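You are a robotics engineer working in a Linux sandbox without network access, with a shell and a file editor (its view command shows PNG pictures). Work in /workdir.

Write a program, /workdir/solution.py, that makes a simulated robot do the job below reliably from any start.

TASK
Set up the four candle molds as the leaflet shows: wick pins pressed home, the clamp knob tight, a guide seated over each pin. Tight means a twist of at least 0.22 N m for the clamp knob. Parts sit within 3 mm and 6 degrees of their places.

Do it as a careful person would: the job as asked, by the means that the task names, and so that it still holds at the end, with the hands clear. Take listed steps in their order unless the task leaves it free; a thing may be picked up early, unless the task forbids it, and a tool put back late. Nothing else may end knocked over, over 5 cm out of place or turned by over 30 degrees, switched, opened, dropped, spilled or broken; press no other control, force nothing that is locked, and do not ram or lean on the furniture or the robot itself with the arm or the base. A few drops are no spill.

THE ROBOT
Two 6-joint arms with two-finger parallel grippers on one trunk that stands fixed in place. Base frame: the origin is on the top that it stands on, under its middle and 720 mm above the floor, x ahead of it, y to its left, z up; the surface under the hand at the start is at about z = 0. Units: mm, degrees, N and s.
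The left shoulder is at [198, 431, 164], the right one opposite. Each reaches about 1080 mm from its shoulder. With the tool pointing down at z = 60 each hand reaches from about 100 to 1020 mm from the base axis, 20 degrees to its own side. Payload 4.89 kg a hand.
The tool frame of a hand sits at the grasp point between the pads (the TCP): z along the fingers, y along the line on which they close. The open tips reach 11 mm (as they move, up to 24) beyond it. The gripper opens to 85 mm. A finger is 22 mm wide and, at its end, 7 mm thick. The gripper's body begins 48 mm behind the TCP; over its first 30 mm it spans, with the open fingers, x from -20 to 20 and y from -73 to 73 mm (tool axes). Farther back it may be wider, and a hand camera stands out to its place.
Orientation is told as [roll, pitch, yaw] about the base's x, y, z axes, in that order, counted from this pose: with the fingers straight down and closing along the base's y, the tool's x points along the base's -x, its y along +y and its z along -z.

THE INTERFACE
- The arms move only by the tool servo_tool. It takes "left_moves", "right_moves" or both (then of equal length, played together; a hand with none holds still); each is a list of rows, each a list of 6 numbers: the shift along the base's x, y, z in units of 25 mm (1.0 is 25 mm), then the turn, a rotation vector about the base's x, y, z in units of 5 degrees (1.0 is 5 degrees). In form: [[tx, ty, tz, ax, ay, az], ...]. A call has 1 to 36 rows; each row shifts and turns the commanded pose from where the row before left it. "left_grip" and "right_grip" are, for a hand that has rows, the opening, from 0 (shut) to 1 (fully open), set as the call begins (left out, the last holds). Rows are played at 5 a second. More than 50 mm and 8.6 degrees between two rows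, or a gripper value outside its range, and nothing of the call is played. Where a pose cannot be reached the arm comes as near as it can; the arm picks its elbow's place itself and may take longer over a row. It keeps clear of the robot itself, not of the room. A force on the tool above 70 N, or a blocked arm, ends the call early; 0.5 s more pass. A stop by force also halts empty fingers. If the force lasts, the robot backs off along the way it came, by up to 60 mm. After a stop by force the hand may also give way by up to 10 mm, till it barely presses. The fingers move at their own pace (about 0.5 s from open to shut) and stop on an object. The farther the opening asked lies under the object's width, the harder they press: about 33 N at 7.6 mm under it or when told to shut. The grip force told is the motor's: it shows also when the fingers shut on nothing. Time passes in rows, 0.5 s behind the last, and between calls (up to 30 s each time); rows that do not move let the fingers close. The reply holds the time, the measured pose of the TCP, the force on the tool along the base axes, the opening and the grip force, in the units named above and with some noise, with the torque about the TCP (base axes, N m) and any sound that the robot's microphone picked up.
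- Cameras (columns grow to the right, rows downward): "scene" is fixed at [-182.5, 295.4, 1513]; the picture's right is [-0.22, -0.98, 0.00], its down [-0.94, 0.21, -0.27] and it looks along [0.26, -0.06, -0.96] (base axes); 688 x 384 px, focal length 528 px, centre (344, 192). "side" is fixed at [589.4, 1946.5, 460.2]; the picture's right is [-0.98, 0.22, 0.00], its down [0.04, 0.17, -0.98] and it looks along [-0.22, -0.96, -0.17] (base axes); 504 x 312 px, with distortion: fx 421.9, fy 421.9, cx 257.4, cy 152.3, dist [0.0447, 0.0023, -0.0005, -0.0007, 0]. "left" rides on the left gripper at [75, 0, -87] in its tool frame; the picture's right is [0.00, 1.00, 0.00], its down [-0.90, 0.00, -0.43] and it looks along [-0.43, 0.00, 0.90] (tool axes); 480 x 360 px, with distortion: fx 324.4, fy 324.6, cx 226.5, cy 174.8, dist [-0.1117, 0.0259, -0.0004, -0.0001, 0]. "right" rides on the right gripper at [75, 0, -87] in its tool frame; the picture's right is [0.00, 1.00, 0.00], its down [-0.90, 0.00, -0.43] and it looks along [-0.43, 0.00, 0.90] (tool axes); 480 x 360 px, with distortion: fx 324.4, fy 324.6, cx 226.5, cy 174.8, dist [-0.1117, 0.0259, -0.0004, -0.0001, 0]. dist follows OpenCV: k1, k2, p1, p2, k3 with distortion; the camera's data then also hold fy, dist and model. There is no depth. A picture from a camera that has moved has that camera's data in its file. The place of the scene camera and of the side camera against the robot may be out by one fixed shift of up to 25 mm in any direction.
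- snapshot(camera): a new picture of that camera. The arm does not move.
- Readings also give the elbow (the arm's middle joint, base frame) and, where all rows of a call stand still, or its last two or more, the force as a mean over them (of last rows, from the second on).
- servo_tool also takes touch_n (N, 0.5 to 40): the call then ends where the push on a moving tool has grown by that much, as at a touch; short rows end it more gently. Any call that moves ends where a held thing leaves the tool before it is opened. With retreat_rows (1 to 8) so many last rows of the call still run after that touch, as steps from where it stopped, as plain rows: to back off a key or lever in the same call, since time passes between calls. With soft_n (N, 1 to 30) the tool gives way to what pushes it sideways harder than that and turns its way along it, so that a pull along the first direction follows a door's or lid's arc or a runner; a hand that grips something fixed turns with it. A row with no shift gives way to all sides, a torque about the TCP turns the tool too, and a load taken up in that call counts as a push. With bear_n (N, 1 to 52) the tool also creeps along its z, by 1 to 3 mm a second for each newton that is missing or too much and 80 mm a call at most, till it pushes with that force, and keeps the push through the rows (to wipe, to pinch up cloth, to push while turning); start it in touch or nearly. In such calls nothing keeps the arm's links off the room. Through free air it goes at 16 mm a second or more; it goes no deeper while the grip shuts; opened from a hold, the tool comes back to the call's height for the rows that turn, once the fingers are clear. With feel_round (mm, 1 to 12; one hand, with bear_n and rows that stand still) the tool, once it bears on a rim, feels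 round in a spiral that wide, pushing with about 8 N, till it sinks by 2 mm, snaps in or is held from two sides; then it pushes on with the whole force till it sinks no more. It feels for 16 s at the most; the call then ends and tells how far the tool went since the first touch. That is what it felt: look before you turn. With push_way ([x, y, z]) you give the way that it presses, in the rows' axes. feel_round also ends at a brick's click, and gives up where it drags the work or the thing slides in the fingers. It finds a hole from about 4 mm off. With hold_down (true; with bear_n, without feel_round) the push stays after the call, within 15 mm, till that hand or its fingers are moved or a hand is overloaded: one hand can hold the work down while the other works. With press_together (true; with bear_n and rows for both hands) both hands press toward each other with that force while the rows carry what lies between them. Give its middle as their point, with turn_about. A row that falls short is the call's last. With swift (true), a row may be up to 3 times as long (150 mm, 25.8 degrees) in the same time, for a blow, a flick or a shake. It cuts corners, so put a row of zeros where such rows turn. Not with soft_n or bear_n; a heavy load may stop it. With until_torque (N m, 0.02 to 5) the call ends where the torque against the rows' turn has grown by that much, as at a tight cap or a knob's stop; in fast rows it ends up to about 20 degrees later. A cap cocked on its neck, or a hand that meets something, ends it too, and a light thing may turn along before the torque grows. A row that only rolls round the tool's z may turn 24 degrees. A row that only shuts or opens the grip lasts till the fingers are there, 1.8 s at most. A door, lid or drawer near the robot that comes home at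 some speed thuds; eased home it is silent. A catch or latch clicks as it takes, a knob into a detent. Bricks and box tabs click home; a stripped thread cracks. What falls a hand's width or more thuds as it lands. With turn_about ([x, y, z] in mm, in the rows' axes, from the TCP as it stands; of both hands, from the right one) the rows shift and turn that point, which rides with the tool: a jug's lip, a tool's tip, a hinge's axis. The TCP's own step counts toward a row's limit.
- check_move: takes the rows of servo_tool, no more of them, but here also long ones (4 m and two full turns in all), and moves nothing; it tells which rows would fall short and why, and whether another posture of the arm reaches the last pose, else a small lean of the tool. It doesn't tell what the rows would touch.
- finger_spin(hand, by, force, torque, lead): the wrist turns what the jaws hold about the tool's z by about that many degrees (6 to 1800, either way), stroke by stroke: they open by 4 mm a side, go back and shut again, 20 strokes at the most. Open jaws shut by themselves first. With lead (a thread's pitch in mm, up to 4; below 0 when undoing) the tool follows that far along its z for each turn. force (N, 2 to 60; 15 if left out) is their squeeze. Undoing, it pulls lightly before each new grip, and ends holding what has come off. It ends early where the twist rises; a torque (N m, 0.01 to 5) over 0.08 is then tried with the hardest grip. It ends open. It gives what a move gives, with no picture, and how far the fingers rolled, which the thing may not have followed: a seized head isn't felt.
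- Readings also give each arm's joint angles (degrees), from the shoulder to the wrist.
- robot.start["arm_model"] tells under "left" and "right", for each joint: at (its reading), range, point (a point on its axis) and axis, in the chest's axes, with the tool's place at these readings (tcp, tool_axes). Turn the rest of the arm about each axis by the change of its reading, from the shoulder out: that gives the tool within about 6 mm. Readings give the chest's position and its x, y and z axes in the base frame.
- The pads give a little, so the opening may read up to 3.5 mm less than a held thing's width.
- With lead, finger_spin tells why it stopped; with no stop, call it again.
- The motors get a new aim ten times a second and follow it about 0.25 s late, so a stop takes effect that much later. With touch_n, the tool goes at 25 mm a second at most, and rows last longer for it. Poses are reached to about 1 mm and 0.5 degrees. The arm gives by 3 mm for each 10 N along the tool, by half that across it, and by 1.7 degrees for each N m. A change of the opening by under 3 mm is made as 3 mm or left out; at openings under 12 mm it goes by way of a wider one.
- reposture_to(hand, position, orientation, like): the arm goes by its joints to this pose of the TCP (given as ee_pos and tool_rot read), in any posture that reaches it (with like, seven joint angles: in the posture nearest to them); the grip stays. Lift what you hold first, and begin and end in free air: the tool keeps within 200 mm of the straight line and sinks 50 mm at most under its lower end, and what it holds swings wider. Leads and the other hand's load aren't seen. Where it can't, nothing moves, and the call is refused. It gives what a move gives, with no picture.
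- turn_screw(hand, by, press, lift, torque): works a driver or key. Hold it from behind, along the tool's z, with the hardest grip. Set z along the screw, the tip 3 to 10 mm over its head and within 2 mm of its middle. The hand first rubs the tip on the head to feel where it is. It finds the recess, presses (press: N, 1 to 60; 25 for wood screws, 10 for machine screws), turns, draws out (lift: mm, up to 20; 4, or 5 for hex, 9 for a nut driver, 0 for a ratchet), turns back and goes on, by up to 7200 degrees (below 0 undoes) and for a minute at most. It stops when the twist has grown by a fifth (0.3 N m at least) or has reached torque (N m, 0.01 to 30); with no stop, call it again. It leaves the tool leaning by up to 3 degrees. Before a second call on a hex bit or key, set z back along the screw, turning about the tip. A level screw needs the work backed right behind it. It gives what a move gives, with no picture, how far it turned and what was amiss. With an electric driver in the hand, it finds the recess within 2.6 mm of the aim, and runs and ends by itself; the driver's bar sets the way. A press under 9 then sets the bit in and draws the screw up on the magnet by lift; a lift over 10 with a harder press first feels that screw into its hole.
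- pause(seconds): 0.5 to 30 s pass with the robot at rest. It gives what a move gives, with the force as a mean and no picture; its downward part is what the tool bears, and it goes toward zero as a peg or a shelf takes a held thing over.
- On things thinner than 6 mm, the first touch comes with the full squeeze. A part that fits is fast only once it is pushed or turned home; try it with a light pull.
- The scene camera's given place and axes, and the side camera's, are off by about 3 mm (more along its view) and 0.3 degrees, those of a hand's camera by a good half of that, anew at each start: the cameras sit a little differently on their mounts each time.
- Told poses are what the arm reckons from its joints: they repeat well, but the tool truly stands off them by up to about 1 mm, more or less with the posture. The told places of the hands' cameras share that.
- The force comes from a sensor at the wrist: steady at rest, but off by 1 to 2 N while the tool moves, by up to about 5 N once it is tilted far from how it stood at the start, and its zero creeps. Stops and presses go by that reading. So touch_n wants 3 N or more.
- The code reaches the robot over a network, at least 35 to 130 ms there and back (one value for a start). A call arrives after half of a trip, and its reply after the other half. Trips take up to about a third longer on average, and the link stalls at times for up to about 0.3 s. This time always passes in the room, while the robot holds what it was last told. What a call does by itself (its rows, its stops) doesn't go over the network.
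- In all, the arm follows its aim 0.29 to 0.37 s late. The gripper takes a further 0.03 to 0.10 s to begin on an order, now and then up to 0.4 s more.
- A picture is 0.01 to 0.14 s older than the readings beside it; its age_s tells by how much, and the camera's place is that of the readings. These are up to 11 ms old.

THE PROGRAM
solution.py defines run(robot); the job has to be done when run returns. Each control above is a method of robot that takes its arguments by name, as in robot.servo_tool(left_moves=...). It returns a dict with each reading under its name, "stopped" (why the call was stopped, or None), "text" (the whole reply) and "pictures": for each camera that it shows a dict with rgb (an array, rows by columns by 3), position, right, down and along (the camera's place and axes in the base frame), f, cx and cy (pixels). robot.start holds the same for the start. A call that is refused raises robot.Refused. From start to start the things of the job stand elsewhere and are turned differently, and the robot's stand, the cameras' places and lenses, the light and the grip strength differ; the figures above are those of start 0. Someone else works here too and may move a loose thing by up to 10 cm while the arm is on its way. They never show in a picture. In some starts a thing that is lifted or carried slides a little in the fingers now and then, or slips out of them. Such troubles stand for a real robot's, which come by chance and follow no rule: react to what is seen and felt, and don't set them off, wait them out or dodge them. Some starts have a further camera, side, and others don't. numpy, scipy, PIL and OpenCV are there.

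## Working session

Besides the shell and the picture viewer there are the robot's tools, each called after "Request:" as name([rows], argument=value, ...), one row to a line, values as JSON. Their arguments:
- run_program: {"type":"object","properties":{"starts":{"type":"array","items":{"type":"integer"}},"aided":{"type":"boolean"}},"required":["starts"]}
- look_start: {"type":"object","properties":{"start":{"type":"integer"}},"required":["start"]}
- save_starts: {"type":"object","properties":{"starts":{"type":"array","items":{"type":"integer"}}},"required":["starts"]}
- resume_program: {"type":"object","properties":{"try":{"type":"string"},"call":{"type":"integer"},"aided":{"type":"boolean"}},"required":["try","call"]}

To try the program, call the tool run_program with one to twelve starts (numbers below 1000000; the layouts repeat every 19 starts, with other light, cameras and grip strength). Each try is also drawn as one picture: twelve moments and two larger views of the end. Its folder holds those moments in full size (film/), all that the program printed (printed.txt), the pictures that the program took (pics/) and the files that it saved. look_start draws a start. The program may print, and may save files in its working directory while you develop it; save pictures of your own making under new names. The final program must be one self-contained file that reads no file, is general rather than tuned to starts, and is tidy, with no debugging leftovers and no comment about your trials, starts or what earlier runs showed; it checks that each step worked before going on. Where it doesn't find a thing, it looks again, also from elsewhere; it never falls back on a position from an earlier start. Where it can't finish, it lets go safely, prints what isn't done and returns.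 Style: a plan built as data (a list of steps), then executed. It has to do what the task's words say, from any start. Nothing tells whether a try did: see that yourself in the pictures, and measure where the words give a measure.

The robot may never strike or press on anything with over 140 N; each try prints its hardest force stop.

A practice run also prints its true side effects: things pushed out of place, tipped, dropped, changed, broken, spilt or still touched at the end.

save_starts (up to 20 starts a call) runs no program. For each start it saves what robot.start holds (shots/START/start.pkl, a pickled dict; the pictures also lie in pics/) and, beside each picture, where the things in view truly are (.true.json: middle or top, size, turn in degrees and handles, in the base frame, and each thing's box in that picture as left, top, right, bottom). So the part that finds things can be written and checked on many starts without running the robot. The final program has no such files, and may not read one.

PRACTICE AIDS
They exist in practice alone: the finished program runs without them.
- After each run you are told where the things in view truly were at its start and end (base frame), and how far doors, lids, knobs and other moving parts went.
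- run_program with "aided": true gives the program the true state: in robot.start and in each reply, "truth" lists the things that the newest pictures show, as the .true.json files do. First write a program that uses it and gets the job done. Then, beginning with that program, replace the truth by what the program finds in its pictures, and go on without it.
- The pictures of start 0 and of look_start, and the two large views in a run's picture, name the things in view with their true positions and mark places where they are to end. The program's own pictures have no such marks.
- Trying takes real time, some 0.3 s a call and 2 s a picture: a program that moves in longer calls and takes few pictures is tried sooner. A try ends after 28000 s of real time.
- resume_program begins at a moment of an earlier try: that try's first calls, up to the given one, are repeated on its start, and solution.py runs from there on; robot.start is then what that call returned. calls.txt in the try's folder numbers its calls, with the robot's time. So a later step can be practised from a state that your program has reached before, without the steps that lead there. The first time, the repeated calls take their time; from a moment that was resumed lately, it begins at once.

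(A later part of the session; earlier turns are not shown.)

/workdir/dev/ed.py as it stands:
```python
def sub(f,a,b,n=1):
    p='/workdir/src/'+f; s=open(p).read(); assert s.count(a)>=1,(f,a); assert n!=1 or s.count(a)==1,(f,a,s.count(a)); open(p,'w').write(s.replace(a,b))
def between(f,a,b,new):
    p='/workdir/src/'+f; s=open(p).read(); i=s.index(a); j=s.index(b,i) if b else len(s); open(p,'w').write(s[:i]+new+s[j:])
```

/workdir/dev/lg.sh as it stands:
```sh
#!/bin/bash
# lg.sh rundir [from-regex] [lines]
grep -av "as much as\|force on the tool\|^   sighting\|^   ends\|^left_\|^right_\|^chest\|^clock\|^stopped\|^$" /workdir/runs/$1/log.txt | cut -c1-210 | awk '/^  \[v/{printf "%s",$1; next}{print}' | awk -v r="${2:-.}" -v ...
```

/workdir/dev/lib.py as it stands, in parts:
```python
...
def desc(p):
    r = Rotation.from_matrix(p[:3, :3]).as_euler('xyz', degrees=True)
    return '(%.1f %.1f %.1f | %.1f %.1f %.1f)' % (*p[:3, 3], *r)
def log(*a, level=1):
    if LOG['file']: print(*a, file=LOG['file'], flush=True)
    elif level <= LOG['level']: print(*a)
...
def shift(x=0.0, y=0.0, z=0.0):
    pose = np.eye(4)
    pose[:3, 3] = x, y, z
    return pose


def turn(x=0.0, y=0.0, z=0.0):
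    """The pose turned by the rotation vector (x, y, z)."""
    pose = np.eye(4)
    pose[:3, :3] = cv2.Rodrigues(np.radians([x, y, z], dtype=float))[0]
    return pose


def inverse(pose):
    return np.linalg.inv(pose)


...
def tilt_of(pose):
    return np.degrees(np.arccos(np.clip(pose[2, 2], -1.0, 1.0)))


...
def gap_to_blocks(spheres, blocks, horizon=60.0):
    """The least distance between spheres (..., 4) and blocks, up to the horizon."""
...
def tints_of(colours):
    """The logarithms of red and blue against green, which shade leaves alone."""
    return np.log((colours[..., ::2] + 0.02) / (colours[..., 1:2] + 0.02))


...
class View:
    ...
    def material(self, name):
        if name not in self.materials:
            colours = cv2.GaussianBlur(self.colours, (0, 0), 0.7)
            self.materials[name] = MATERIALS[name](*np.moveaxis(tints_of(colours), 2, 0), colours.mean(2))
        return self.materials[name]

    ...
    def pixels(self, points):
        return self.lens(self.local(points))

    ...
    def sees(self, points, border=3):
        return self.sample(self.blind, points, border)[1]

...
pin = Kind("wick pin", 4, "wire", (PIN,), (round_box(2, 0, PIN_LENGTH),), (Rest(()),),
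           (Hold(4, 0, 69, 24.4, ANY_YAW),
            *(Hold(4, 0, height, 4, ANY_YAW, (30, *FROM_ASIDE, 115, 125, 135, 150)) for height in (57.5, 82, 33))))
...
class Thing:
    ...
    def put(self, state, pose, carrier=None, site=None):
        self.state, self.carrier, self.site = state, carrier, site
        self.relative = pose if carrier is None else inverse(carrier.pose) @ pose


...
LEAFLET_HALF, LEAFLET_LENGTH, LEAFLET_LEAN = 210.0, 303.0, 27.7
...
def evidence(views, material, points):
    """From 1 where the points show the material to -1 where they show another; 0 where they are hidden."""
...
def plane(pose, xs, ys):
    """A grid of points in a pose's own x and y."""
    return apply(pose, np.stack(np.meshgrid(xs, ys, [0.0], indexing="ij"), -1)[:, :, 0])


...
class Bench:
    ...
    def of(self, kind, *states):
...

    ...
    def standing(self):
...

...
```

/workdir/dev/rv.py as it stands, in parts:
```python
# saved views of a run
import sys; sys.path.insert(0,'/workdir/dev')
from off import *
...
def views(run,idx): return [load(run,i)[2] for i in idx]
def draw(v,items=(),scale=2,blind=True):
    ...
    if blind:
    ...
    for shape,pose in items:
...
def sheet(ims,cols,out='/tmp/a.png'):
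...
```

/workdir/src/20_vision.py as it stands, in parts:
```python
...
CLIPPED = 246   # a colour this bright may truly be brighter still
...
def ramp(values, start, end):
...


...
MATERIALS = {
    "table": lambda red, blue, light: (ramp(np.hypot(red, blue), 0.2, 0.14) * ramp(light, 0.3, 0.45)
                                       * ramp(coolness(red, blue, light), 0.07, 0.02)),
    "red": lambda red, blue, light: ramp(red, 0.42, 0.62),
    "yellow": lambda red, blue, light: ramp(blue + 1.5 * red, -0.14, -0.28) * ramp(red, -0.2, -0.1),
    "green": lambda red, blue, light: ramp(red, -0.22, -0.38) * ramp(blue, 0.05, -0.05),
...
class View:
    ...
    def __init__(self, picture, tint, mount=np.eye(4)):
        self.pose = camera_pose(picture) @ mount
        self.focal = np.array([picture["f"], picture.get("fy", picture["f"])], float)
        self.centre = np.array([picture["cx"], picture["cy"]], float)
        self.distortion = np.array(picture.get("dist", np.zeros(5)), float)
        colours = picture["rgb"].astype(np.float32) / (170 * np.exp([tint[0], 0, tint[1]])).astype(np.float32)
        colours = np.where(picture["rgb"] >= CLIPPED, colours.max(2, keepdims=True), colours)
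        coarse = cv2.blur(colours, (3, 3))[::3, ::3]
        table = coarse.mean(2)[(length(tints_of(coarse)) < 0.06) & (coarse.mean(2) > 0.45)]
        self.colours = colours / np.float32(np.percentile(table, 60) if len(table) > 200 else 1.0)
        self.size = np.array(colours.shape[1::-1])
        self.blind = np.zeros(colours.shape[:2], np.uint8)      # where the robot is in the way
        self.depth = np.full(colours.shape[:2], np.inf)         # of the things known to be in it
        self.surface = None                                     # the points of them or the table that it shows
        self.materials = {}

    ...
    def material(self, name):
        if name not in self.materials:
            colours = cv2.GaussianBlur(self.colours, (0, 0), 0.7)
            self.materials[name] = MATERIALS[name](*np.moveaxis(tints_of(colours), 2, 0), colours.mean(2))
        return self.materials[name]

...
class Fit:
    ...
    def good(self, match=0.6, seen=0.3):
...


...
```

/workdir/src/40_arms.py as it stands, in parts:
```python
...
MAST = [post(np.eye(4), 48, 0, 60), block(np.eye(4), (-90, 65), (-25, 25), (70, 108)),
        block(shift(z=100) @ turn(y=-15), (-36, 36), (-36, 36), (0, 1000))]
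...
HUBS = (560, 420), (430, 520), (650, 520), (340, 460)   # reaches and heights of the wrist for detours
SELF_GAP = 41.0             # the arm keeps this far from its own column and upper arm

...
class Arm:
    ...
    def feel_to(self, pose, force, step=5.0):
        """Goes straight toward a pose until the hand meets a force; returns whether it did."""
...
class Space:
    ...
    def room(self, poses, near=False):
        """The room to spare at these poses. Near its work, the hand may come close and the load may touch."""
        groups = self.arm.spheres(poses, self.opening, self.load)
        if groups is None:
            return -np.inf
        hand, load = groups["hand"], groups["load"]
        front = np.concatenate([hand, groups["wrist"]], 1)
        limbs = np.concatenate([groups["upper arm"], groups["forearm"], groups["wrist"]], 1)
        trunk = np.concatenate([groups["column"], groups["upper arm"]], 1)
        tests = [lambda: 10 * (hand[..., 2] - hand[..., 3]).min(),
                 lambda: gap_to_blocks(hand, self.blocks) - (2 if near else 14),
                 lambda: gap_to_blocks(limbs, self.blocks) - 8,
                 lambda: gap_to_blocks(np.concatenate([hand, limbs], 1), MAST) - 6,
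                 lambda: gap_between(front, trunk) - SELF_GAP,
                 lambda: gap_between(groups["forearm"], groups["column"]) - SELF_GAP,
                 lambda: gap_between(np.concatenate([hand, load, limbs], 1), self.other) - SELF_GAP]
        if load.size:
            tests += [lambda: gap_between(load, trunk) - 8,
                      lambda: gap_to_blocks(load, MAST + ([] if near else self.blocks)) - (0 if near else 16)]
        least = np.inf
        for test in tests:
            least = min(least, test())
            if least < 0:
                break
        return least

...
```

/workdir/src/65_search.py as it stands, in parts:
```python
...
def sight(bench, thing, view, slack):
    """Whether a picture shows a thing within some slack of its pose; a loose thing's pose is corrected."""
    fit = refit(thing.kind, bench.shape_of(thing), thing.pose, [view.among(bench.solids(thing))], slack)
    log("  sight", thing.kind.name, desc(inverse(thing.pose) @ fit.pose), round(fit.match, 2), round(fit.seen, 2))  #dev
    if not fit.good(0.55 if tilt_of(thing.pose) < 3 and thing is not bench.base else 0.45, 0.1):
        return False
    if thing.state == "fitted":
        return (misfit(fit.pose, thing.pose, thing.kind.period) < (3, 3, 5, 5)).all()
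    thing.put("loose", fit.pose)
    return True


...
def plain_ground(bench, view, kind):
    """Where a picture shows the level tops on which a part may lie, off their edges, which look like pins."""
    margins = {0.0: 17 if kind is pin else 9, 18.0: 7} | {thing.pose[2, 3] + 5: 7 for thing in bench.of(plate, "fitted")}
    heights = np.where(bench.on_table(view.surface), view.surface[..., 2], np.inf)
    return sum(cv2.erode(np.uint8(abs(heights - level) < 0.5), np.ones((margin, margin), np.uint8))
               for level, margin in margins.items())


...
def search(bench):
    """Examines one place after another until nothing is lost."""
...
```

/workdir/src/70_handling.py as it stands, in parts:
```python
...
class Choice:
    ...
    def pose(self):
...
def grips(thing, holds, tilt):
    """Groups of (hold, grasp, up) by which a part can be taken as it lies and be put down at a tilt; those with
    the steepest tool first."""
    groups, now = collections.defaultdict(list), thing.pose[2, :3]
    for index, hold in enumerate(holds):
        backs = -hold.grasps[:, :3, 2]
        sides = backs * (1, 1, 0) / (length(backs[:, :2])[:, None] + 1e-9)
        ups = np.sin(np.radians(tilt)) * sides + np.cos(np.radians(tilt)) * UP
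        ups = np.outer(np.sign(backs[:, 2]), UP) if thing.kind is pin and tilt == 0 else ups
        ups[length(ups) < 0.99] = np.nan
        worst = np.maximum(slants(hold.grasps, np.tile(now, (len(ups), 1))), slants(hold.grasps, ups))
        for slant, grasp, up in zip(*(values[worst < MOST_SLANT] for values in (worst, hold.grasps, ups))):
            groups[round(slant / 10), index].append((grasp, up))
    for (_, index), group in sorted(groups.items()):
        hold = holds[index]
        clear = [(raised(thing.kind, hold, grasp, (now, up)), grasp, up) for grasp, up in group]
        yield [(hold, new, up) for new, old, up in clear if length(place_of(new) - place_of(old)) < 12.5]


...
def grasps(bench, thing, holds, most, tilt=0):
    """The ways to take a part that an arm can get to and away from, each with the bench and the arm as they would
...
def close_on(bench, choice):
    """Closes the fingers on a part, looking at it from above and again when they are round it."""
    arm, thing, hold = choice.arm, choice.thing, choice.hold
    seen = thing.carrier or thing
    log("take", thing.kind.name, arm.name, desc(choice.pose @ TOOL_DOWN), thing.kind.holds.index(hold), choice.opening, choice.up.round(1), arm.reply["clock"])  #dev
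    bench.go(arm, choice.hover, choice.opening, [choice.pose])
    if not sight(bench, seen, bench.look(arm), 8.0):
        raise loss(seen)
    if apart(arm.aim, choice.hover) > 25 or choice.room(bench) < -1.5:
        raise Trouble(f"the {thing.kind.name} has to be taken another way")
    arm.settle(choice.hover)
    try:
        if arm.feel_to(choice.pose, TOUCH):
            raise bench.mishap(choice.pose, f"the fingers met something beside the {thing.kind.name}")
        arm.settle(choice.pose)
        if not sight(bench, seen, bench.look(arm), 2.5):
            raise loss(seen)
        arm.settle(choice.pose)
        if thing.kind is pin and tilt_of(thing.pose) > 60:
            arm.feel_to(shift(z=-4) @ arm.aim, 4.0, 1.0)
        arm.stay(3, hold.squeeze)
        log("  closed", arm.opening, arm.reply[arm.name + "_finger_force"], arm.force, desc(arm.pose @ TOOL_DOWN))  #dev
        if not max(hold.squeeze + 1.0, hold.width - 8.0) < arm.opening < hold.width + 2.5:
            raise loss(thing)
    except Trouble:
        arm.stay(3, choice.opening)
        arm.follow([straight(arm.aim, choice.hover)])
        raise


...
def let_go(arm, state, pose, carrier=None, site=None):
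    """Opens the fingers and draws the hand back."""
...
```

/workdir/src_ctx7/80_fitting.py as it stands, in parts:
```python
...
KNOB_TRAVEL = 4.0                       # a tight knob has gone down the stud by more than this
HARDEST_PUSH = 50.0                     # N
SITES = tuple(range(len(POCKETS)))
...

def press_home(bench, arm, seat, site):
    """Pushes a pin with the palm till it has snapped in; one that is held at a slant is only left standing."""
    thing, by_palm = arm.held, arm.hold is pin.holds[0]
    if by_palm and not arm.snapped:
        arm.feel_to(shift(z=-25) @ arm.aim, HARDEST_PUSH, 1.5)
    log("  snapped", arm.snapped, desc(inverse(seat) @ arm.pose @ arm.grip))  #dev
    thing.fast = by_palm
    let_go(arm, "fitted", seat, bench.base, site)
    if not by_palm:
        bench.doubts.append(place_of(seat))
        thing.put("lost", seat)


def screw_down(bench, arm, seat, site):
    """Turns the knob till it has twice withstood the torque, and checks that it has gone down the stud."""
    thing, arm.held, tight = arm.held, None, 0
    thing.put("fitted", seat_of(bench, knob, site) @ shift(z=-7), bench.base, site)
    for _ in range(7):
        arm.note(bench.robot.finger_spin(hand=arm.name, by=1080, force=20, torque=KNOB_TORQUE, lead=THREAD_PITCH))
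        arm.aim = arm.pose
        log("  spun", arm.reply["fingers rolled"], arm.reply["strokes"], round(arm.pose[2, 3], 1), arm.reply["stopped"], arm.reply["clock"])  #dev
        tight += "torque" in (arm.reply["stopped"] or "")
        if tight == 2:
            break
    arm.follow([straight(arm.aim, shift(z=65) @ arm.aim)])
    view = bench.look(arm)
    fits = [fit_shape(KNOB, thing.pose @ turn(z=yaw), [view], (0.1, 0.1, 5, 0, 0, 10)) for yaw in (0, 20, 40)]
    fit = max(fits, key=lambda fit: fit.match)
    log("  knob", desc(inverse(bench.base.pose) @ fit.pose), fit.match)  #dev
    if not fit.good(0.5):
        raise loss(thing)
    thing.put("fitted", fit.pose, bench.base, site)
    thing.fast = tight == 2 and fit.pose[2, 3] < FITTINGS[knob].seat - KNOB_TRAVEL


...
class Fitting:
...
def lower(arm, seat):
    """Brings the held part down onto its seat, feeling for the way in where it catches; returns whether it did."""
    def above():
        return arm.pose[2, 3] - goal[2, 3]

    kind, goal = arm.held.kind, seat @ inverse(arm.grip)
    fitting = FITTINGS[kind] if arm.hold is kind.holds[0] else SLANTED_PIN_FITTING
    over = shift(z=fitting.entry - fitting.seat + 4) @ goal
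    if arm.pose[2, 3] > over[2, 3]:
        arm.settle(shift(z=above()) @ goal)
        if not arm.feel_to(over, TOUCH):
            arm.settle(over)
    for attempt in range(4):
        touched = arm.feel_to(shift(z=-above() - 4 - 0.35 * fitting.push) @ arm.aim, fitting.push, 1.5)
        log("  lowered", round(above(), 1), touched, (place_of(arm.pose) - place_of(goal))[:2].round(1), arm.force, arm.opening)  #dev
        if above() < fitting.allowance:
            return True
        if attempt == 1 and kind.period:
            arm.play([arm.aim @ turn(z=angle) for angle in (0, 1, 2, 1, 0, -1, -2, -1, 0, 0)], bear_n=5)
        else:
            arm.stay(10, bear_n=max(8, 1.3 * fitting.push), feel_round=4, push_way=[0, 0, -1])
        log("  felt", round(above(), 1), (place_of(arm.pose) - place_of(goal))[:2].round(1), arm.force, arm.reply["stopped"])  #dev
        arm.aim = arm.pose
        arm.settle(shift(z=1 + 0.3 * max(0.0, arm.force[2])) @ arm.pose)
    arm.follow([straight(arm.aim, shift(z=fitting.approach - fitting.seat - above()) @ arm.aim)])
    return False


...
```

View /tmp/a.png

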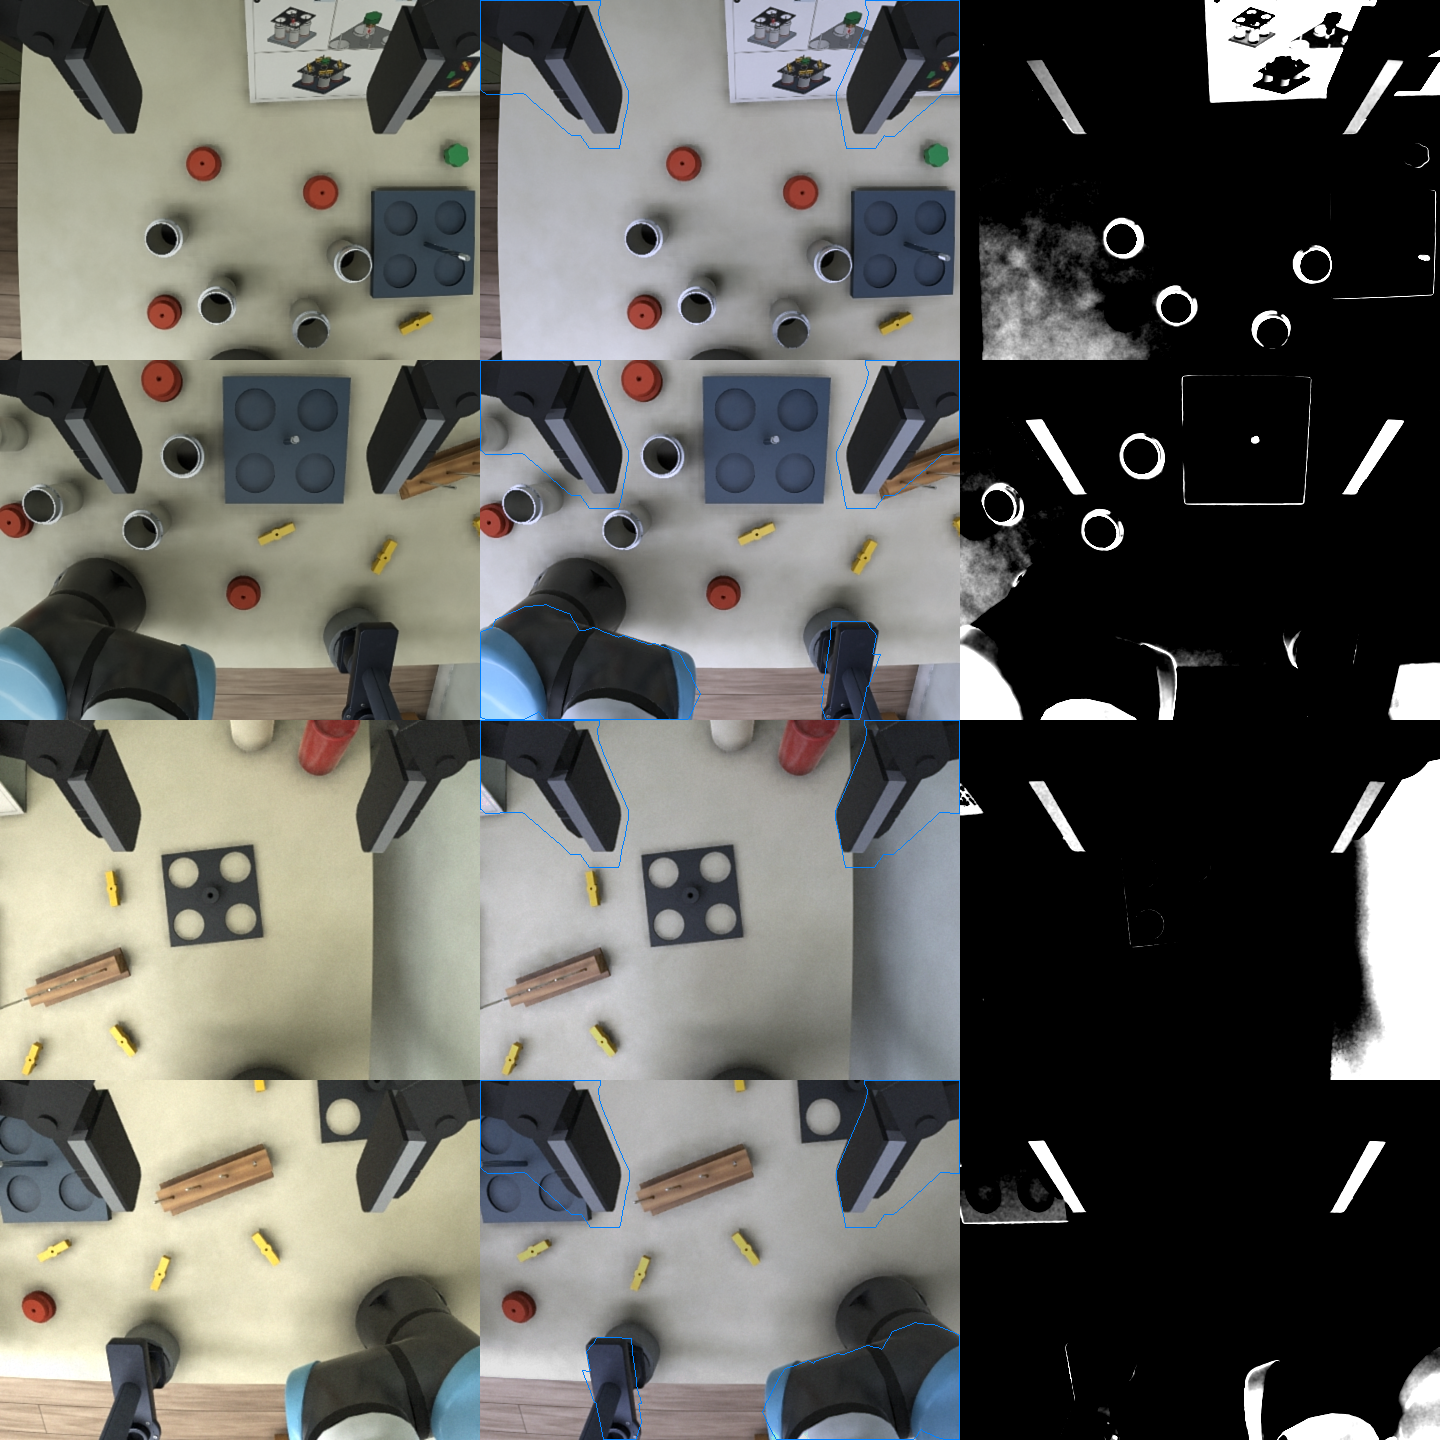

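```bash
cd /workdir/dev; cat > /tmp/v.py <<'E'
import sys; sys.path.insert(0,'/workdir/dev')
from rv import *
V=views('030_start2',range(1,16)); ims=[]
g=lambda a:np.repeat((np.clip(a,0,1)*255).astype(np.uint8)[::-1,::-1,None],3,2)
xs, ys = np.arange(400.0, 740.0, 4.0), np.arange(-700.0, 700.0, 4.0)
rows=[]
for k in (1,6,15):
    paper=evidence(V[:k], "paper", plane(shift(z=3), xs, ys)); rows.append(cv2.resize(g(paper/2+.5),(960,233),interpolation=0))
    x, y, _ = np.moveaxis(plane(turn(z=0), np.arange(-112, 113, 4), np.arange(-240, 241, 4)), 2, 0)
    sheet_ = (abs(x - 10) < 10) & (abs(y) < LEAFLET_HALF)
    around = (abs(x) < 20) & (abs(y) < LEAFLET_HALF + 24) & ~sheet_
    print(sum(cv2.filter2D(layer, -1, kernel, borderType=cv2.BORDER_CONSTANT) for layer, kernel in ((paper, sheet_ / sheet_.sum()), (paper.clip(0, 1), around / -around.sum()))).max())
v=V[5]; rows.append(np.hstack([draw(v,scale=1),g(v.material('paper'))]))
cv2.imwrite('/tmp/a.png',np.vstack(rows))
c=cv2.GaussianBlur(v.colours,(0,0),.7); P=np.array([[565,y,15] for y in range(-100,300,40)],float); px=v.pixels(P).round().astype(int)
print(v.sees(P),[(tints_of(c[y,x]).round(3).tolist(),round(float(c[y,x].mean()),2),v.rgb[y,x].tolist()) for x,y in px])
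E
OMP_NUM_THREADS=1 python3 /tmp/v.py
```

```text
0.23388416
1.2582529e-16
0.07715529
[ True  True  True  True  True  True  True  True  True  True] [([-0.009999999776482582, -0.04100000113248825], 0.85, [208, 205, 168]), ([-0.004000000189989805, -0.02500000037252903], 0.88, [217, 212, 177]), ([-0.0020000000949949026, -0.06199999898672104], 0.68, [169, 166, 133]), ([0.0010000000474974513, 0.0010000000474974513], 1.15, [254, 252, 235]), ([-0.0, 0.0], 1.21, [255, 255, 248]), ([-0.07199999690055847, 0.14399999380111694], 0.23, [50, 52, 52]), ([-0.0, 0.0], 1.23, [255, 254, 253]), ([0.0, 0.0], 1.24, [255, 255, 255]), ([0.0, 0.0], 1.24, [253, 251, 253]), ([0.0, 0.0], 1.24, [253, 252, 254])]
```

View /tmp/a.png

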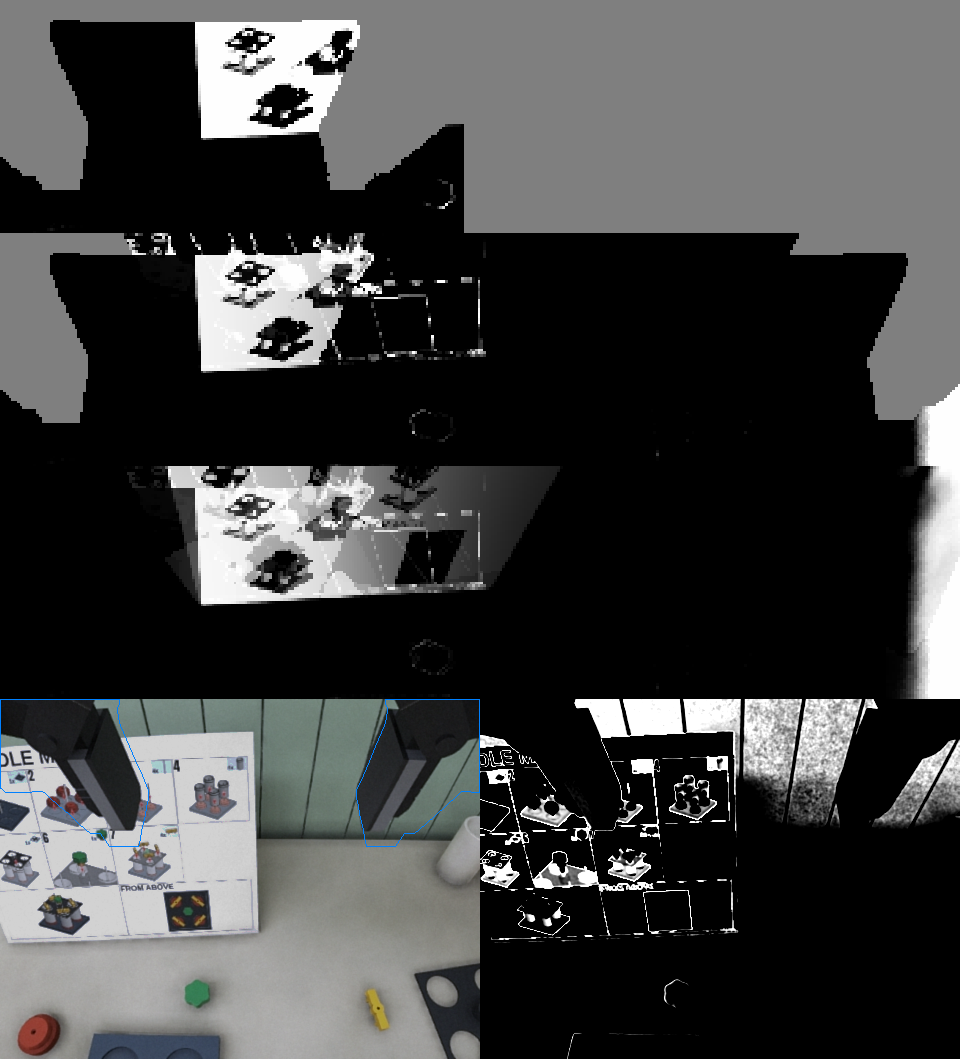

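```bash
cd /workdir/dev; cat > /tmp/v.py <<'E'
import sys; sys.path.insert(0,'/workdir/dev')
from rv import *
V=views('030_start15',[43,44,45,46]); sheet([draw(v,scale=1) for v in V],2)
for v in V[1:]: print([(t['name'],t['centre'],t['tilt']) for t in v.truth if 'pin' in t['name'] and 'guide' not in t['name'] or 'rack' in t['name']])
E
OMP_NUM_THREADS=1 python3 /tmp/v.py; grep -n "" ../runs/030_start15/calls.txt | sed -n '178,200p' | cut -c1-160
```

```text
[('wick pin', [311.0, 34.0, 75.0], 0), ('wick pin', [227.0, 29.0, 75.0], 0)]
[('wick pin', [311.0, 34.0, 75.0], 0), ('wick pin', [227.0, 29.0, 75.0], 0)]
[('wick pin', [311.0, 34.0, 75.0], 0), ('wick pin', [227.0, 29.0, 75.0], 0)]
178:178 450.2 s snapshot
179:179 451.5 s servo_tool
180:180 453.3 s servo_tool
181:181 459.4 s servo_tool
182:182 461.0 s servo_tool
183:183 463.0 s servo_tool
184:184 466.6 s servo_tool
185:185 467.9 s servo_tool
186:186 468.0 s snapshot
187:187 469.3 s servo_tool
188:188 470.5 s servo_tool
189:189 471.6 s servo_tool
190:190 476.4 s servo_tool
191:191 476.6 s snapshot
192:192 478.2 s servo_tool
193:193 479.9 s servo_tool
194:194 481.2 s servo_tool
195:195 482.9 s servo_tool
196:196 490.5 s servo_tool
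197:197 490.7 s snapshot
198:198 492.0 s servo_tool
199:199 493.8 s servo_tool
200:200 500.1 s servo_tool
```

View /tmp/a.png

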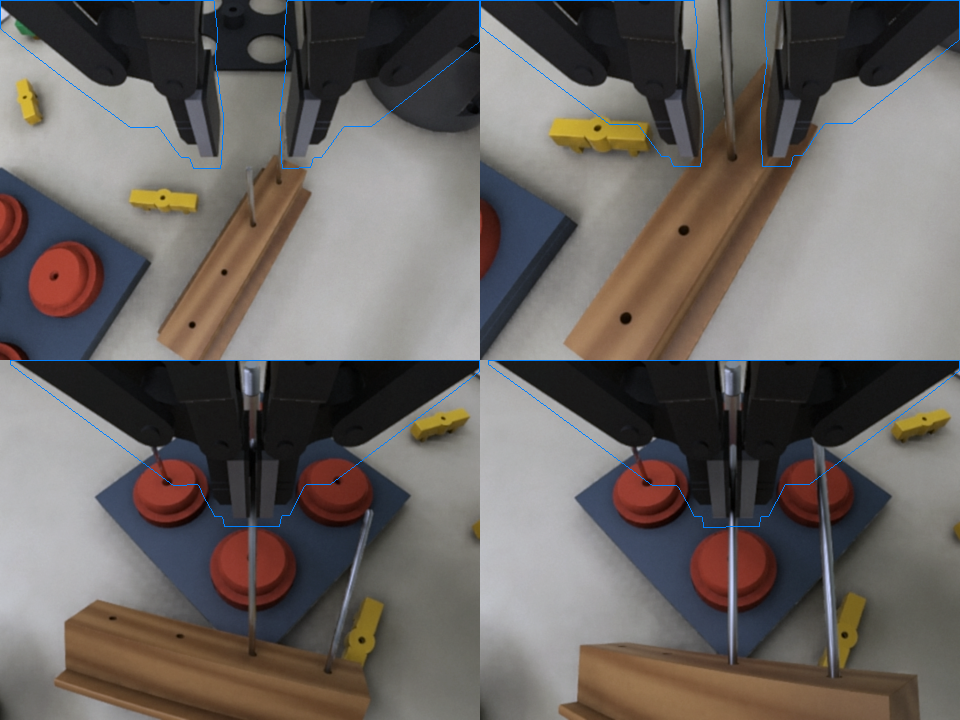

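```bash
cd /workdir; dev/lg.sh 030_start0 "insert wick pin 1" 150 | grep -v "^   fit\|sight \(rubber\|mold\|pin g\|clamp\)" | cut -c1-170
```

```text
== insert wick pin 1 400 real 389 cpu 18
take wick pin left (283.7 6.3 74.0 | 0.0 0.0 -120.4) 0 28.0 [0. 0. 1.] 400.1
[v037  sight pin rack (0.3 0.2 0.0 | 0.0 0.0 -0.0) 1.0 0.76
[v038  sight pin rack (0.5 -0.1 0.0 | 0.0 0.0 -0.0) 1.0 0.47
  closed 3.0 27.9 [-0.23  0.27 -0.01] (283.6 7.1 73.9 | -0.1 0.0 -120.3)
   INJECT wick pin (246.5 246.1 59.5 | -0.3 0.3 160.9)
!! insert wick pin 1: the wick pin has left the left hand
== find what is lost 424 real 416 cpu 19
  examine [246. 247. 117.]
   backed wick pin 24 [0.52 0.51 0.51]
  found wick pin (175.0 349.4 1.9 | 0.0 -71.4 125.3) 71 TRUE off [ 0.  1. -1.] tilt 109
== insert wick pin 1 450 real 438 cpu 21
take wick pin left (200.1 321.5 31.5 | 14.7 -15.3 116.5) 3 28.0 [0. 0. 1.] 449.7
[v042  sight wick pin (0.3 -1.1 -0.9 | -0.3 -0.0 -0.1) 0.96 1.0
[v043  sight wick pin (-0.1 0.3 0.2 | 0.2 -0.0 0.1) 0.9 1.0
  closed 3.4 28.3 [-0.48  0.3   0.37] (200.4 323.2 29.7 | 14.7 -15.1 116.0)
   INJECT wick pin (268.1 292.9 157.3 | 22.1 -66.6 91.8)
   SOUND ['heard: thud'] 487.6
!! insert wick pin 1: the wick pin has left the left hand
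== find what is lost 489 real 473 cpu 22
  examine [280. 243. 180.]
   backed wick pin 51 [0.73 0.71 0.7 ]
  found wick pin (257.4 290.7 20.0 | 0.0 -89.8 118.1) 90 TRUE off [ 2. -1. -0.] tilt 90
== insert wick pin 1 519 real 498 cpu 25
take wick pin right (283.3 -33.0 74.0 | 0.0 0.0 59.5) 0 28.0 [0. 0. 1.] 180.4
[v047  sight pin rack (0.5 0.6 0.0 | 0.0 0.0 0.1) 0.98 0.85
[v048  sight pin rack (-0.1 -0.5 0.0 | 0.0 0.0 0.1) 0.99 0.62
  closed 3.0 28.2 [0.12 0.68 0.01] (283.0 -32.8 74.0 | 0.3 0.0 59.9)
   INJECT wick pin (283.1 -30.3 57.4 | -0.0 0.4 88.9)
!! insert wick pin 1: the wick pin has left the right hand
== find what is lost 556 real 537 cpu 26
  examine [276.  -7. 116.]
[v049[v050[v051[v052  sight pin rack (0.7 0.3 0.0 | 0.0 0.0 -0.1) 1.0 1.0
   backed wick pin 35 [0.48 0.48 0.48]
  found wick pin (328.8 -42.8 2.0 | -83.1 -90.0 0.0) 90 TRUE off [ 2. -2. -0.] tilt 90
== insert wick pin 1 587 real 564 cpu 29
take wick pin left (330.7 3.5 29.7 | 18.1 -33.6 86.7) 1 28.0 [-0. -0. -1.] 552.0
[v053  sight wick pin (0.0 0.6 -0.8 | -0.3 0.0 0.0) 0.72 1.0
[v054  sight wick pin (0.0 -0.2 -2.2 | -0.2 0.0 0.0) 0.83 1.0
  closed 0.0 24.8 [-0.87  0.47  0.45] (331.6 0.6 29.2 | 17.9 -33.5 86.2)
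!! insert wick pin 1: the wick pin is not where it should be
== find what is lost 634 real 600 cpu 31
  examine [323.  11.   2.]
[v055[v056[v057[v058  sight pin rack (-1.1 -0.2 0.0 | 0.0 0.0 0.0) 0.98 1.0
   backed wick pin 17 [0.58 0.57 0.56]
  found wick pin (315.8 67.1 2.0 | 96.6 -90.0 0.0) 90 TRUE off [ 2.  2. -0.] tilt 90
== insert wick pin 1 656 real 620 cpu 33
take wick pin left (330.9 2.2 30.2 | 16.5 -24.1 89.7) 1 28.0 [0. 0. 1.] 656.5
[v059  sight wick pin (0.0 -1.3 -2.2 | -0.0 0.0 -0.0) 0.93 1.0
[v060  sight wick pin (0.0 0.1 0.8 | 0.2 0.0 0.0) 0.67 1.0
  closed 0.0 26.0 [-0.68  0.59  0.39] (332.6 3.4 29.6 | 16.3 -24.1 90.2)
!! insert wick pin 1: the wick pin is not where it should be
== find what is lost 692 real 649 cpu 34
  examine [324.  11.   2.]
[v061[v062[v063[v064  sight pin rack (0.1 -0.1 0.0 | 0.0 0.0 0.0) 0.98 1.0
   backed wick pin 17 [0.61 0.6  0.6 ]
  found wick pin (329.0 -47.3 2.0 | -83.5 -90.0 0.0) 90 TRUE off [ 2.  2. -0.] tilt 90
== insert wick pin 1 714 real 669 cpu 37
take wick pin left (331.1 -1.0 29.7 | 18.1 -33.6 86.3) 1 28.0 [-0. -0. -1.] 714.3
[v065  sight wick pin (-0.0 1.0 2.4 | 0.1 0.0 0.0) 0.75 1.0
[v066  sight wick pin (0.0 -0.1 -1.1 | 0.1 0.0 0.0) 0.77 1.0
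  closed 0.0 26.4 [-1.09  0.3   0.52] (331.5 0.2 29.3 | 18.2 -33.8 86.2)
!! insert wick pin 1: the wick pin is not where it should be
== find what is lost 751 real 697 cpu 38
  examine [323.  11.   2.]
[v067[v068[v069[v070  sight pin rack (-0.1 0.2 0.0 | 0.0 0.0 -0.0) 0.99 1.0
   backed wick pin 13 [0.59 0.58 0.58]
  found wick pin (316.0 66.6 2.0 | 96.4 -90.0 0.0) 90 TRUE off [ 2.  2. -0.] tilt 90
!! Not done: insert wick pin 1; press home wick pin 1; insert wick pin 2; press home wick pin 2; insert wick pin 3; press home wick pin 3; insert wick pin 4; press home w
```

```bash
cd /workdir; f(){ dev/lg.sh $1 "$2" $3 | grep -v "^   fit\|sight \(rubber\|mold t\|pin g\|clamp\|pin r\)\|backed" | cut -c1-150; }; f 030_start3 "insert wick pin 1" 200; echo; f 030_start10 "insert wick pin 1" 90
```

```text
== insert wick pin 1 546 real 556 cpu 62
take wick pin right (307.5 -73.2 74.0 | 0.0 0.0 50.7) 0 28.0 [0. 0. 1.] 198.4
  closed 3.3 34.1 [-0.06 -0.09  0.66] (307.6 -71.9 73.8 | 0.4 -0.0 50.6)
   INJECT wick pin (324.3 24.3 58.8 | -0.1 -0.0 141.4)
!! insert wick pin 1: the wick pin has left the right hand
== find what is lost 584 real 592 cpu 63
  examine [324.  54. 117.]
[v048[v049[v050[v051  sight mold base (0.1 -0.0 0.0 | 0.0 0.0 0.1) 1.0 0.85
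  found wick pin (325.8 -23.5 20.3 | 0.0 -89.8 -104.4) 90 TRUE off [-0. -4. -0.] tilt 90
== insert wick pin 1 633 real 639 cpu 66
take wick pin left (336.9 19.8 46.6 | 0.0 -34.8 -104.4) 3 28.0 [0. 0. 1.] 632.8
[v052  sight wick pin (0.0 0.1 -4.3 | -0.2 -0.0 -0.0) 0.87 0.96
[v053  sight wick pin (-0.0 0.3 0.2 | 0.1 -0.0 0.0) 0.91 1.0
  closed 3.3 34.0 [-0.26  0.95  1.45] (335.9 15.3 41.9 | -0.1 -34.9 -104.2)
   stop left stopped in row 4 (left hand): the held thing left the tool; the commanded pose is now the  0.0 (335.9 15.1 62.1 | -0.1 -34.9 -104.2) [-0.
!! insert wick pin 1: the wick pin has left the left hand
== find what is lost 662 real 670 cpu 67
  examine [339.  28.  41.]
[v054[v055[v056[v057  sight mold base (0.3 0.3 0.0 | 0.0 0.0 -0.0) 0.99 0.78
  found wick pin (324.0 -26.4 19.6 | 0.0 -89.5 -105.5) 89 TRUE off [ 1. -2. -0.] tilt 90
== insert wick pin 1 692 real 700 cpu 70
take wick pin left (336.0 16.6 46.0 | 0.0 -34.5 -105.5) 3 28.0 [0. 0. 1.] 692.5
[v058  sight wick pin (0.0 0.1 -1.6 | -0.4 -0.0 -0.0) 0.86 1.0
[v059  sight wick pin (0.0 0.5 -0.2 | 0.5 -0.0 0.0) 0.9 1.0
  closed 3.3 34.1 [-0.07  0.89  1.07] (335.5 14.9 42.2 | 0.2 -34.2 -105.7)
   INJECT wick pin (323.6 -28.1 70.4 | 0.0 -89.5 -105.5)
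!! insert wick pin 1: the wick pin has left the left hand
== find what is lost 722 real 730 cpu 71
  examine [339.  27. 102.]
[v060[v061[v062[v063  sight mold base (-0.1 -0.2 0.0 | 0.0 0.0 -0.0) 1.0 0.78
  found wick pin (322.7 -27.7 19.7 | -0.0 -89.5 -105.8) 90 TRUE off [ 1.  0. -0.] tilt 90
== insert wick pin 1 761 real 767 cpu 74
take wick pin left (334.8 15.2 46.1 | 0.0 -34.5 -105.8) 3 28.0 [0. 0. 1.] 760.7
[v064  sight wick pin (0.0 -0.1 -0.4 | -0.3 -0.0 -0.0) 0.84 0.96
[v065  sight wick pin (-0.0 0.5 0.3 | 0.2 -0.0 0.0) 0.93 1.0
  closed 3.3 34.5 [-0.53  0.41  1.02] (334.7 15.4 42.2 | 0.3 -34.6 -106.3)
   INJECT wick pin (386.7 55.5 38.0 | -31.6 -49.1 -59.5)
!! insert wick pin 1: the wick pin has left the left hand
== find what is lost 794 real 800 cpu 75
  examine [409. 120.  76.]
[v066[v067[v068[v069  sight mold base (-0.3 -0.4 0.0 | 0.0 0.0 -0.0) 0.99 0.75
  found wick pin (364.1 92.2 2.0 | -104.9 -90.0 0.0) 90 TRUE off [ 0.  0. -0.] tilt 90
== insert wick pin 1 826 real 831 cpu 78
take wick pin left (382.1 160.1 28.3 | -0.0 -35.0 75.1) 2 15.0 [-0. -0. -1.] 825.8
[v070  sight wick pin (0.0 -2.2 -2.7 | -1.3 0.0 0.0) 0.59 0.87
[v071  sight wick pin (0.0 2.5 -0.9 | 1.7 0.0 0.0) 0.83 0.97
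  closed 3.3 34.0 [ 1.18  0.95 -0.28] (380.5 156.7 25.8 | 0.3 -34.9 75.2)
   INJECT wick pin (406.8 57.5 44.2 | 38.8 -19.0 -48.5)
   SOUND ['heard: thud'] 858.9
!! insert wick pin 1: the wick pin has left the left hand
== find what is lost 860 real 868 cpu 79
  examine [350.  83.  98.]
[v072[v073[v074[v075  sight mold base (0.3 -0.0 0.0 | 0.0 0.0 0.0) 0.98 0.83
  found wick pin (400.4 70.3 20.1 | -0.0 -89.7 25.3) 90 TRUE off [ 1.  0. -0.] tilt 90
== insert wick pin 1 905 real 912 cpu 82
take wick pin left (381.2 61.3 46.4 | -0.0 -35.3 -154.7) 3 28.0 [-0. -0. -1.] 892.6
[v076  sight wick pin (-0.0 -0.5 2.1 | -0.1 -0.0 -0.0) 0.81 1.0
[v077  sight wick pin (-0.0 0.3 0.5 | -0.3 -0.0 -0.0) 0.66 1.0
  closed 3.3 34.4 [-1.26 -0.88  0.87] (379.6 59.9 42.2 | 0.2 -35.2 -154.8)
[v078  sight mold base (0.0 0.0 0.0 | 0.0 0.0 -0.0) 0.0 0.0
!! insert wick pin 1: the mold base is not where it should be
== find the mold base 954 real 961 cpu 83
  examine [275. 107.  62.]
  found mold base (272.0 106.9 0.0 | 0.0 0.0 3.4) 0 TRUE off [3. 0. 0.] tilt 0
set aside (294.0 20.2 20.6 | 180.0 -89.7 24.9) (379.6 59.9 42.2 | 0.2 -35.2 -154.8)
  put at (294.4 19.8 21.1 | -170.2 -89.5 15.2)
!! Not done: insert wick pin 1; press home wick pin 1; insert wick pin 2; press home wick pin 2; insert wick pin 3; press home wick pin 3; insert wick

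== insert wick pin 1 356 real 358 cpu 17
take wick pin right (279.6 -259.5 74.0 | 0.0 0.0 70.6) 0 28.0 [0. 0. 1.] 246.2
  closed 3.3 34.6 [ 0.44 -0.26  0.46] (279.5 -259.1 74.0 | 0.2 -0.2 70.6)
   INJECT wick pin (281.8 -257.3 57.9 | 0.1 -0.1 102.2)
!! insert wick pin 1: the wick pin has left the right hand
== find what is lost 395 real 390 cpu 18
  examine [ 290. -244.  115.]
[v037[v038[v039[v040  sight mold base (-0.2 0.3 0.0 | 0.0 0.0 -0.2) 0.93 1.0
[v041[v042[v043  examine [ 368. -135.    0.]
[v044[v045[v046[v047  sight mold base (-0.1 -0.3 0.0 | 0.0 0.0 -0.0) 0.98 0.85
[v048  examine [ 197. -127.   18.]
[v049[v050[v051[v052  sight mold base (0.4 -0.2 0.0 | 0.0 0.0 -0.0) 0.94 0.93
[v053[v054  examine [ 119. -487.    0.]
[v057[v058  examine [ 274. -192.   18.]
[v059[v060[v061[v062  sight mold base (-0.2 0.3 0.0 | 0.0 0.0 0.1) 0.99 0.9
  found wick pin (334.0 -155.0 37.3 | -0.0 -89.5 63.1) 90 TRUE off [ 3.  6. -1.] tilt 90
== insert wick pin 1 672 real 616 cpu 32
take wick pin right (313.3 -195.6 63.6 | 0.0 -35.5 -116.9) 1 15.0 [-0. -0. -1.] 656.1
[v063  sight wick pin (0.0 -0.0 -0.5 | -0.0 -0.0 -0.0) 0.76 1.0
[v064  sight wick pin (0.0 -0.1 -2.2 | 0.1 -0.0 0.0) 0.83 1.0
  closed 3.3 35.1 [ 0.87 -0.35  1.35] (314.2 -193.3 59.6 | -0.4 -35.3 -116.7)
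   INJECT wick pin (116.7 -189.2 51.2 | -45.3 -54.6 -66.4)
!! insert wick pin 1: the wick pin has left the right hand
== find what is lost 719 real 659 cpu 33
  examine [  90. -121.   81.]
  found wick pin (112.9 -183.6 2.0 | -117.0 -90.0 0.0) 90 TRUE off [-1.  0. -0.] tilt 90
== insert wick pin 1 743 real 682 cpu 36
take wick pin right (145.6 -119.5 27.0 | -0.0 45.0 63.0) 1 28.0 [0. 0. 1.] 742.8
[v068  sight wick pin (0.0 0.3 1.1 | 0.1 0.0 0.0) 0.93 1.0
[v069  sight wick pin (0.0 0.0 0.2 | -0.1 0.0 -0.0) 0.71 0.92
  closed 3.3 34.8 [0.74 0.16 2.41] (146.6 -117.8 25.0 | -0.1 44.8 62.9)
[v070  sight mold base (-0.3 -0.3 0.0 | 0.0 0.0 -0.0) 0.92 0.54
   SOUND ['heard: snap'] 791.8
  lowered 1.7 True [0.3 0.1] [ 1.  -1.5  2.7] 3.3
  snapped True (0.3 -0.3 1.6 | -0.0 -0.2 0.0)
!! insert wick pin 1: not done yet
== find what is lost 795 real 739 cpu 37
  examine [318. -71.  16.]
[v071[v072[v073[v074  sight mold base (-0.4 -0.1 0.0 | 0.0 0.0 -0.1) 0.98 0.92
```

```bash
cd /workdir; grep -h "lowered.*False" runs/02[5-9]*/log.txt | head; cd dev; python3 - <<'E'
from ed import *
sub('20_vision.py','''        colours = np.where(picture["rgb"] >= CLIPPED, colours.max(2, keepdims=True), colours)
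''','''        colours = np.where(picture["rgb"] >= CLIPPED, colours.max(2, keepdims=True), colours)
        self.clipped = picture["rgb"].max(2) >= CLIPPED
''')
sub('20_vision.py','''            self.materials[name] = MATERIALS[name](*np.moveaxis(tints_of(colours), 2, 0), colours.mean(2))
''','''            likeness = MATERIALS[name](*np.moveaxis(tints_of(colours), 2, 0), colours.mean(2))
            if name == "paper":     # its tint is lost where it is clipped, but it outshines the table
                likeness = np.maximum(likeness, self.clipped * ramp(colours.mean(2), 0.95, 1.15))
            self.materials[name] = likeness
''')
sub('80_fitting.py','HARDEST_PUSH = 50.0 ','HARDEST_PUSH = 40.0 ')
between('80_fitting.py','def press_home','def screw_down','''def press_home(bench, arm, seat, site):
    """Pushes a pin with the palm till it has snapped in; one that is held at a slant may only be left standing."""
    thing, by_palm = arm.held, arm.hold is pin.holds[0]
    if by_palm and not arm.snapped:
        arm.feel_to(shift(z=-25) @ arm.aim, HARDEST_PUSH, 1.5)
    log("  snapped", arm.snapped, desc(inverse(seat) @ arm.pose @ arm.grip))  #dev
    thing.fast = by_palm or arm.snapped
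    let_go(arm, "fitted", seat, bench.base, site)
    if not thing.fast:
        thing.put("lost", seat)
        search(bench)


''')
sub('80_fitting.py','''shift(z=-above() - 4 - 0.35 * fitting.push) @ arm.aim, fitting.push, 1.5)''','''shift(z=-above() - 14 - 0.35 * fitting.push) @ arm.aim, fitting.push, 1.5)''')
sub('80_fitting.py','''        if above() < fitting.allowance:
            return True
''','''        if not touched:
            break
        if above() < fitting.allowance:
            return True
''')
sub('65_search.py','''    """Whether a picture shows a thing within some slack of its pose; a loose thing's pose is corrected."""''','''    """Whether a picture agrees with a thing's pose within some slack; a loose thing's pose is corrected."""''')
sub('65_search.py','''    if not fit.good(0.55 if tilt_of(thing.pose) < 3 and thing is not bench.base else 0.45, 0.1):
        return False
''','''    if fit.seen < 0.1:
        return True
    if fit.match < (0.55 if tilt_of(thing.pose) < 3 and thing is not bench.base else 0.45):
        return False
''')
sub('65_search.py','''    margins = {0.0: 17 if kind is pin else 9, 18.0: 7} | {thing.pose[2, 3] + 5: 7 for thing in bench.of(plate, "fitted")}
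''','''    margins = {0.0: 17 if kind is pin else 9, 18.0: 7}
    margins |= {thing.pose[2, 3] + 5: 7 for thing in bench.of(plate, "fitted")}
    margins |= {thing.pose[2, 3] + 23: 7 for thing in bench.of(seal, "fitted") if kind is pin}
''')
sub('70_handling.py','''        worst = np.maximum(''','''        if thing.kind is pin and tilt_of(thing.pose) > 60:      # too thin for any but level fingers
            ups[abs(hold.grasps[:, :3, 1] @ now) > 0.1] = np.nan
        worst = np.maximum(''')
sub('70_handling.py','arm.feel_to(shift(z=-4) @ arm.aim, 4.0, 1.0)','arm.feel_to(shift(z=-6) @ arm.aim, 4.0, 1.0)')
sub('40_arms.py','''                      lambda: gap_to_blocks(load, MAST + ([] if near else self.blocks)) - (0 if near else 16)]''','''                      lambda: gap_to_blocks(load, MAST) if near else
                      gap_to_blocks(np.r_[load, load - (0, 0, SLIDE, 0)], MAST + self.blocks) - 16]''')
sub('40_arms.py','''SELF_GAP = 41.0 ''','''SLIDE = 12.0                # a travelling load needs so much more room under it than beside it
SELF_GAP = 41.0 ''')
E
./build.sh; grep -n "table_tint" -A3 ../src/20_vision.py | head; cat t_survey.py
```

```text
  lowered -1.3 False [0.3 1.3] [-1.9 -4.7 31.1] 3.1
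  lowered -2.6 False [1.7 1.5] [ 0.2 -3.5 33.4] 3.2
  lowered -2.4 False [0.2 0.7] [-3.8 -3.2 30.9] 3.2
  lowered -2.1 False [1.5 0.5] [-2.7 -4.9 28.5] 3.0
  lowered -6.3 False [-0.3 -0.1] [-1.5  1.  10.2] 3.2
  lowered 23.2 False [ 1.4 -1. ] [-0.2  0.5 -0.4] 46.0
  lowered 20.8 False [ 1.5 -0.9] [ 0.   0.5 -0.5] 46.0
  lowered 21.7 False [ 1.5 -1.1] [-0.1  0.3 -0.6] 46.0
  lowered 21.4 False [ 1.6 -1. ] [ 0.2  0.1 -0.8] 46.0
  lowered 20.6 False [-0.1 -0. ] [ 0.1  0.4 -0.3] 48.3
64:def table_tint(picture):
65-    """The commonest tint of the table's middle, which shows this camera's cast."""
66-    view = View(picture, (0.0, 0.0))
67-    points = brick(range(60, 480, 6), range(-480, 480, 6), (0,))
from rv import *
import re
lib.LOG['level']=0
for run in sys.argv[1:]:
    txt=open(f'/workdir/runs/{run}/log.txt').read()
    n=min(13,len(re.findall(r'\[v\d+',txt[:txt.find('== check') if '== check' in txt else 99999])))
    ref,_,_=load(run,n+7*('== check' in txt))
    b=Bench(Snap(int(run.split('start')[1]))); t0=time.time()
    for i in range(1,n+1):
        b0,arm,v=load(run,i); a=b.arms[arm.name=='right']; a.pose=a.aim=arm.pose; a.opening=arm.opening
        o=b.other(a); o.pose=o.aim=b0.other(arm).pose; b.robot.picture=b0.robot.picture
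        b.views.append(b.look(a)); b.span=table_span(b.views); leaflet,ends=leaflet_pose(b.views)
        if ends==2 or len(b.views)>=6: b.leaflet=leaflet
    if len(sys.argv)==2: lib.LOG['level']=2; cv2.imwrite('/tmp/a.png',ortho(b.views))
    take_stock(b)
    err=[min([length(t.middle-u.middle) for u in ref.of(t.kind) if u.pose is not None]+[999]) for t in b.standing()]
    print(run,n,'span',b.span,'leaf',desc(b.leaflet) if b.leaflet is not None else None,'lost',[t.kind.name for t in b.lost()],'err %.1f'%max(err),b.standing()[np.argmax(err)].kind.name,b.standing()[np.argmax(err)].middle,'cpu %.0f'%(time.time()-t0),flush=True)
```

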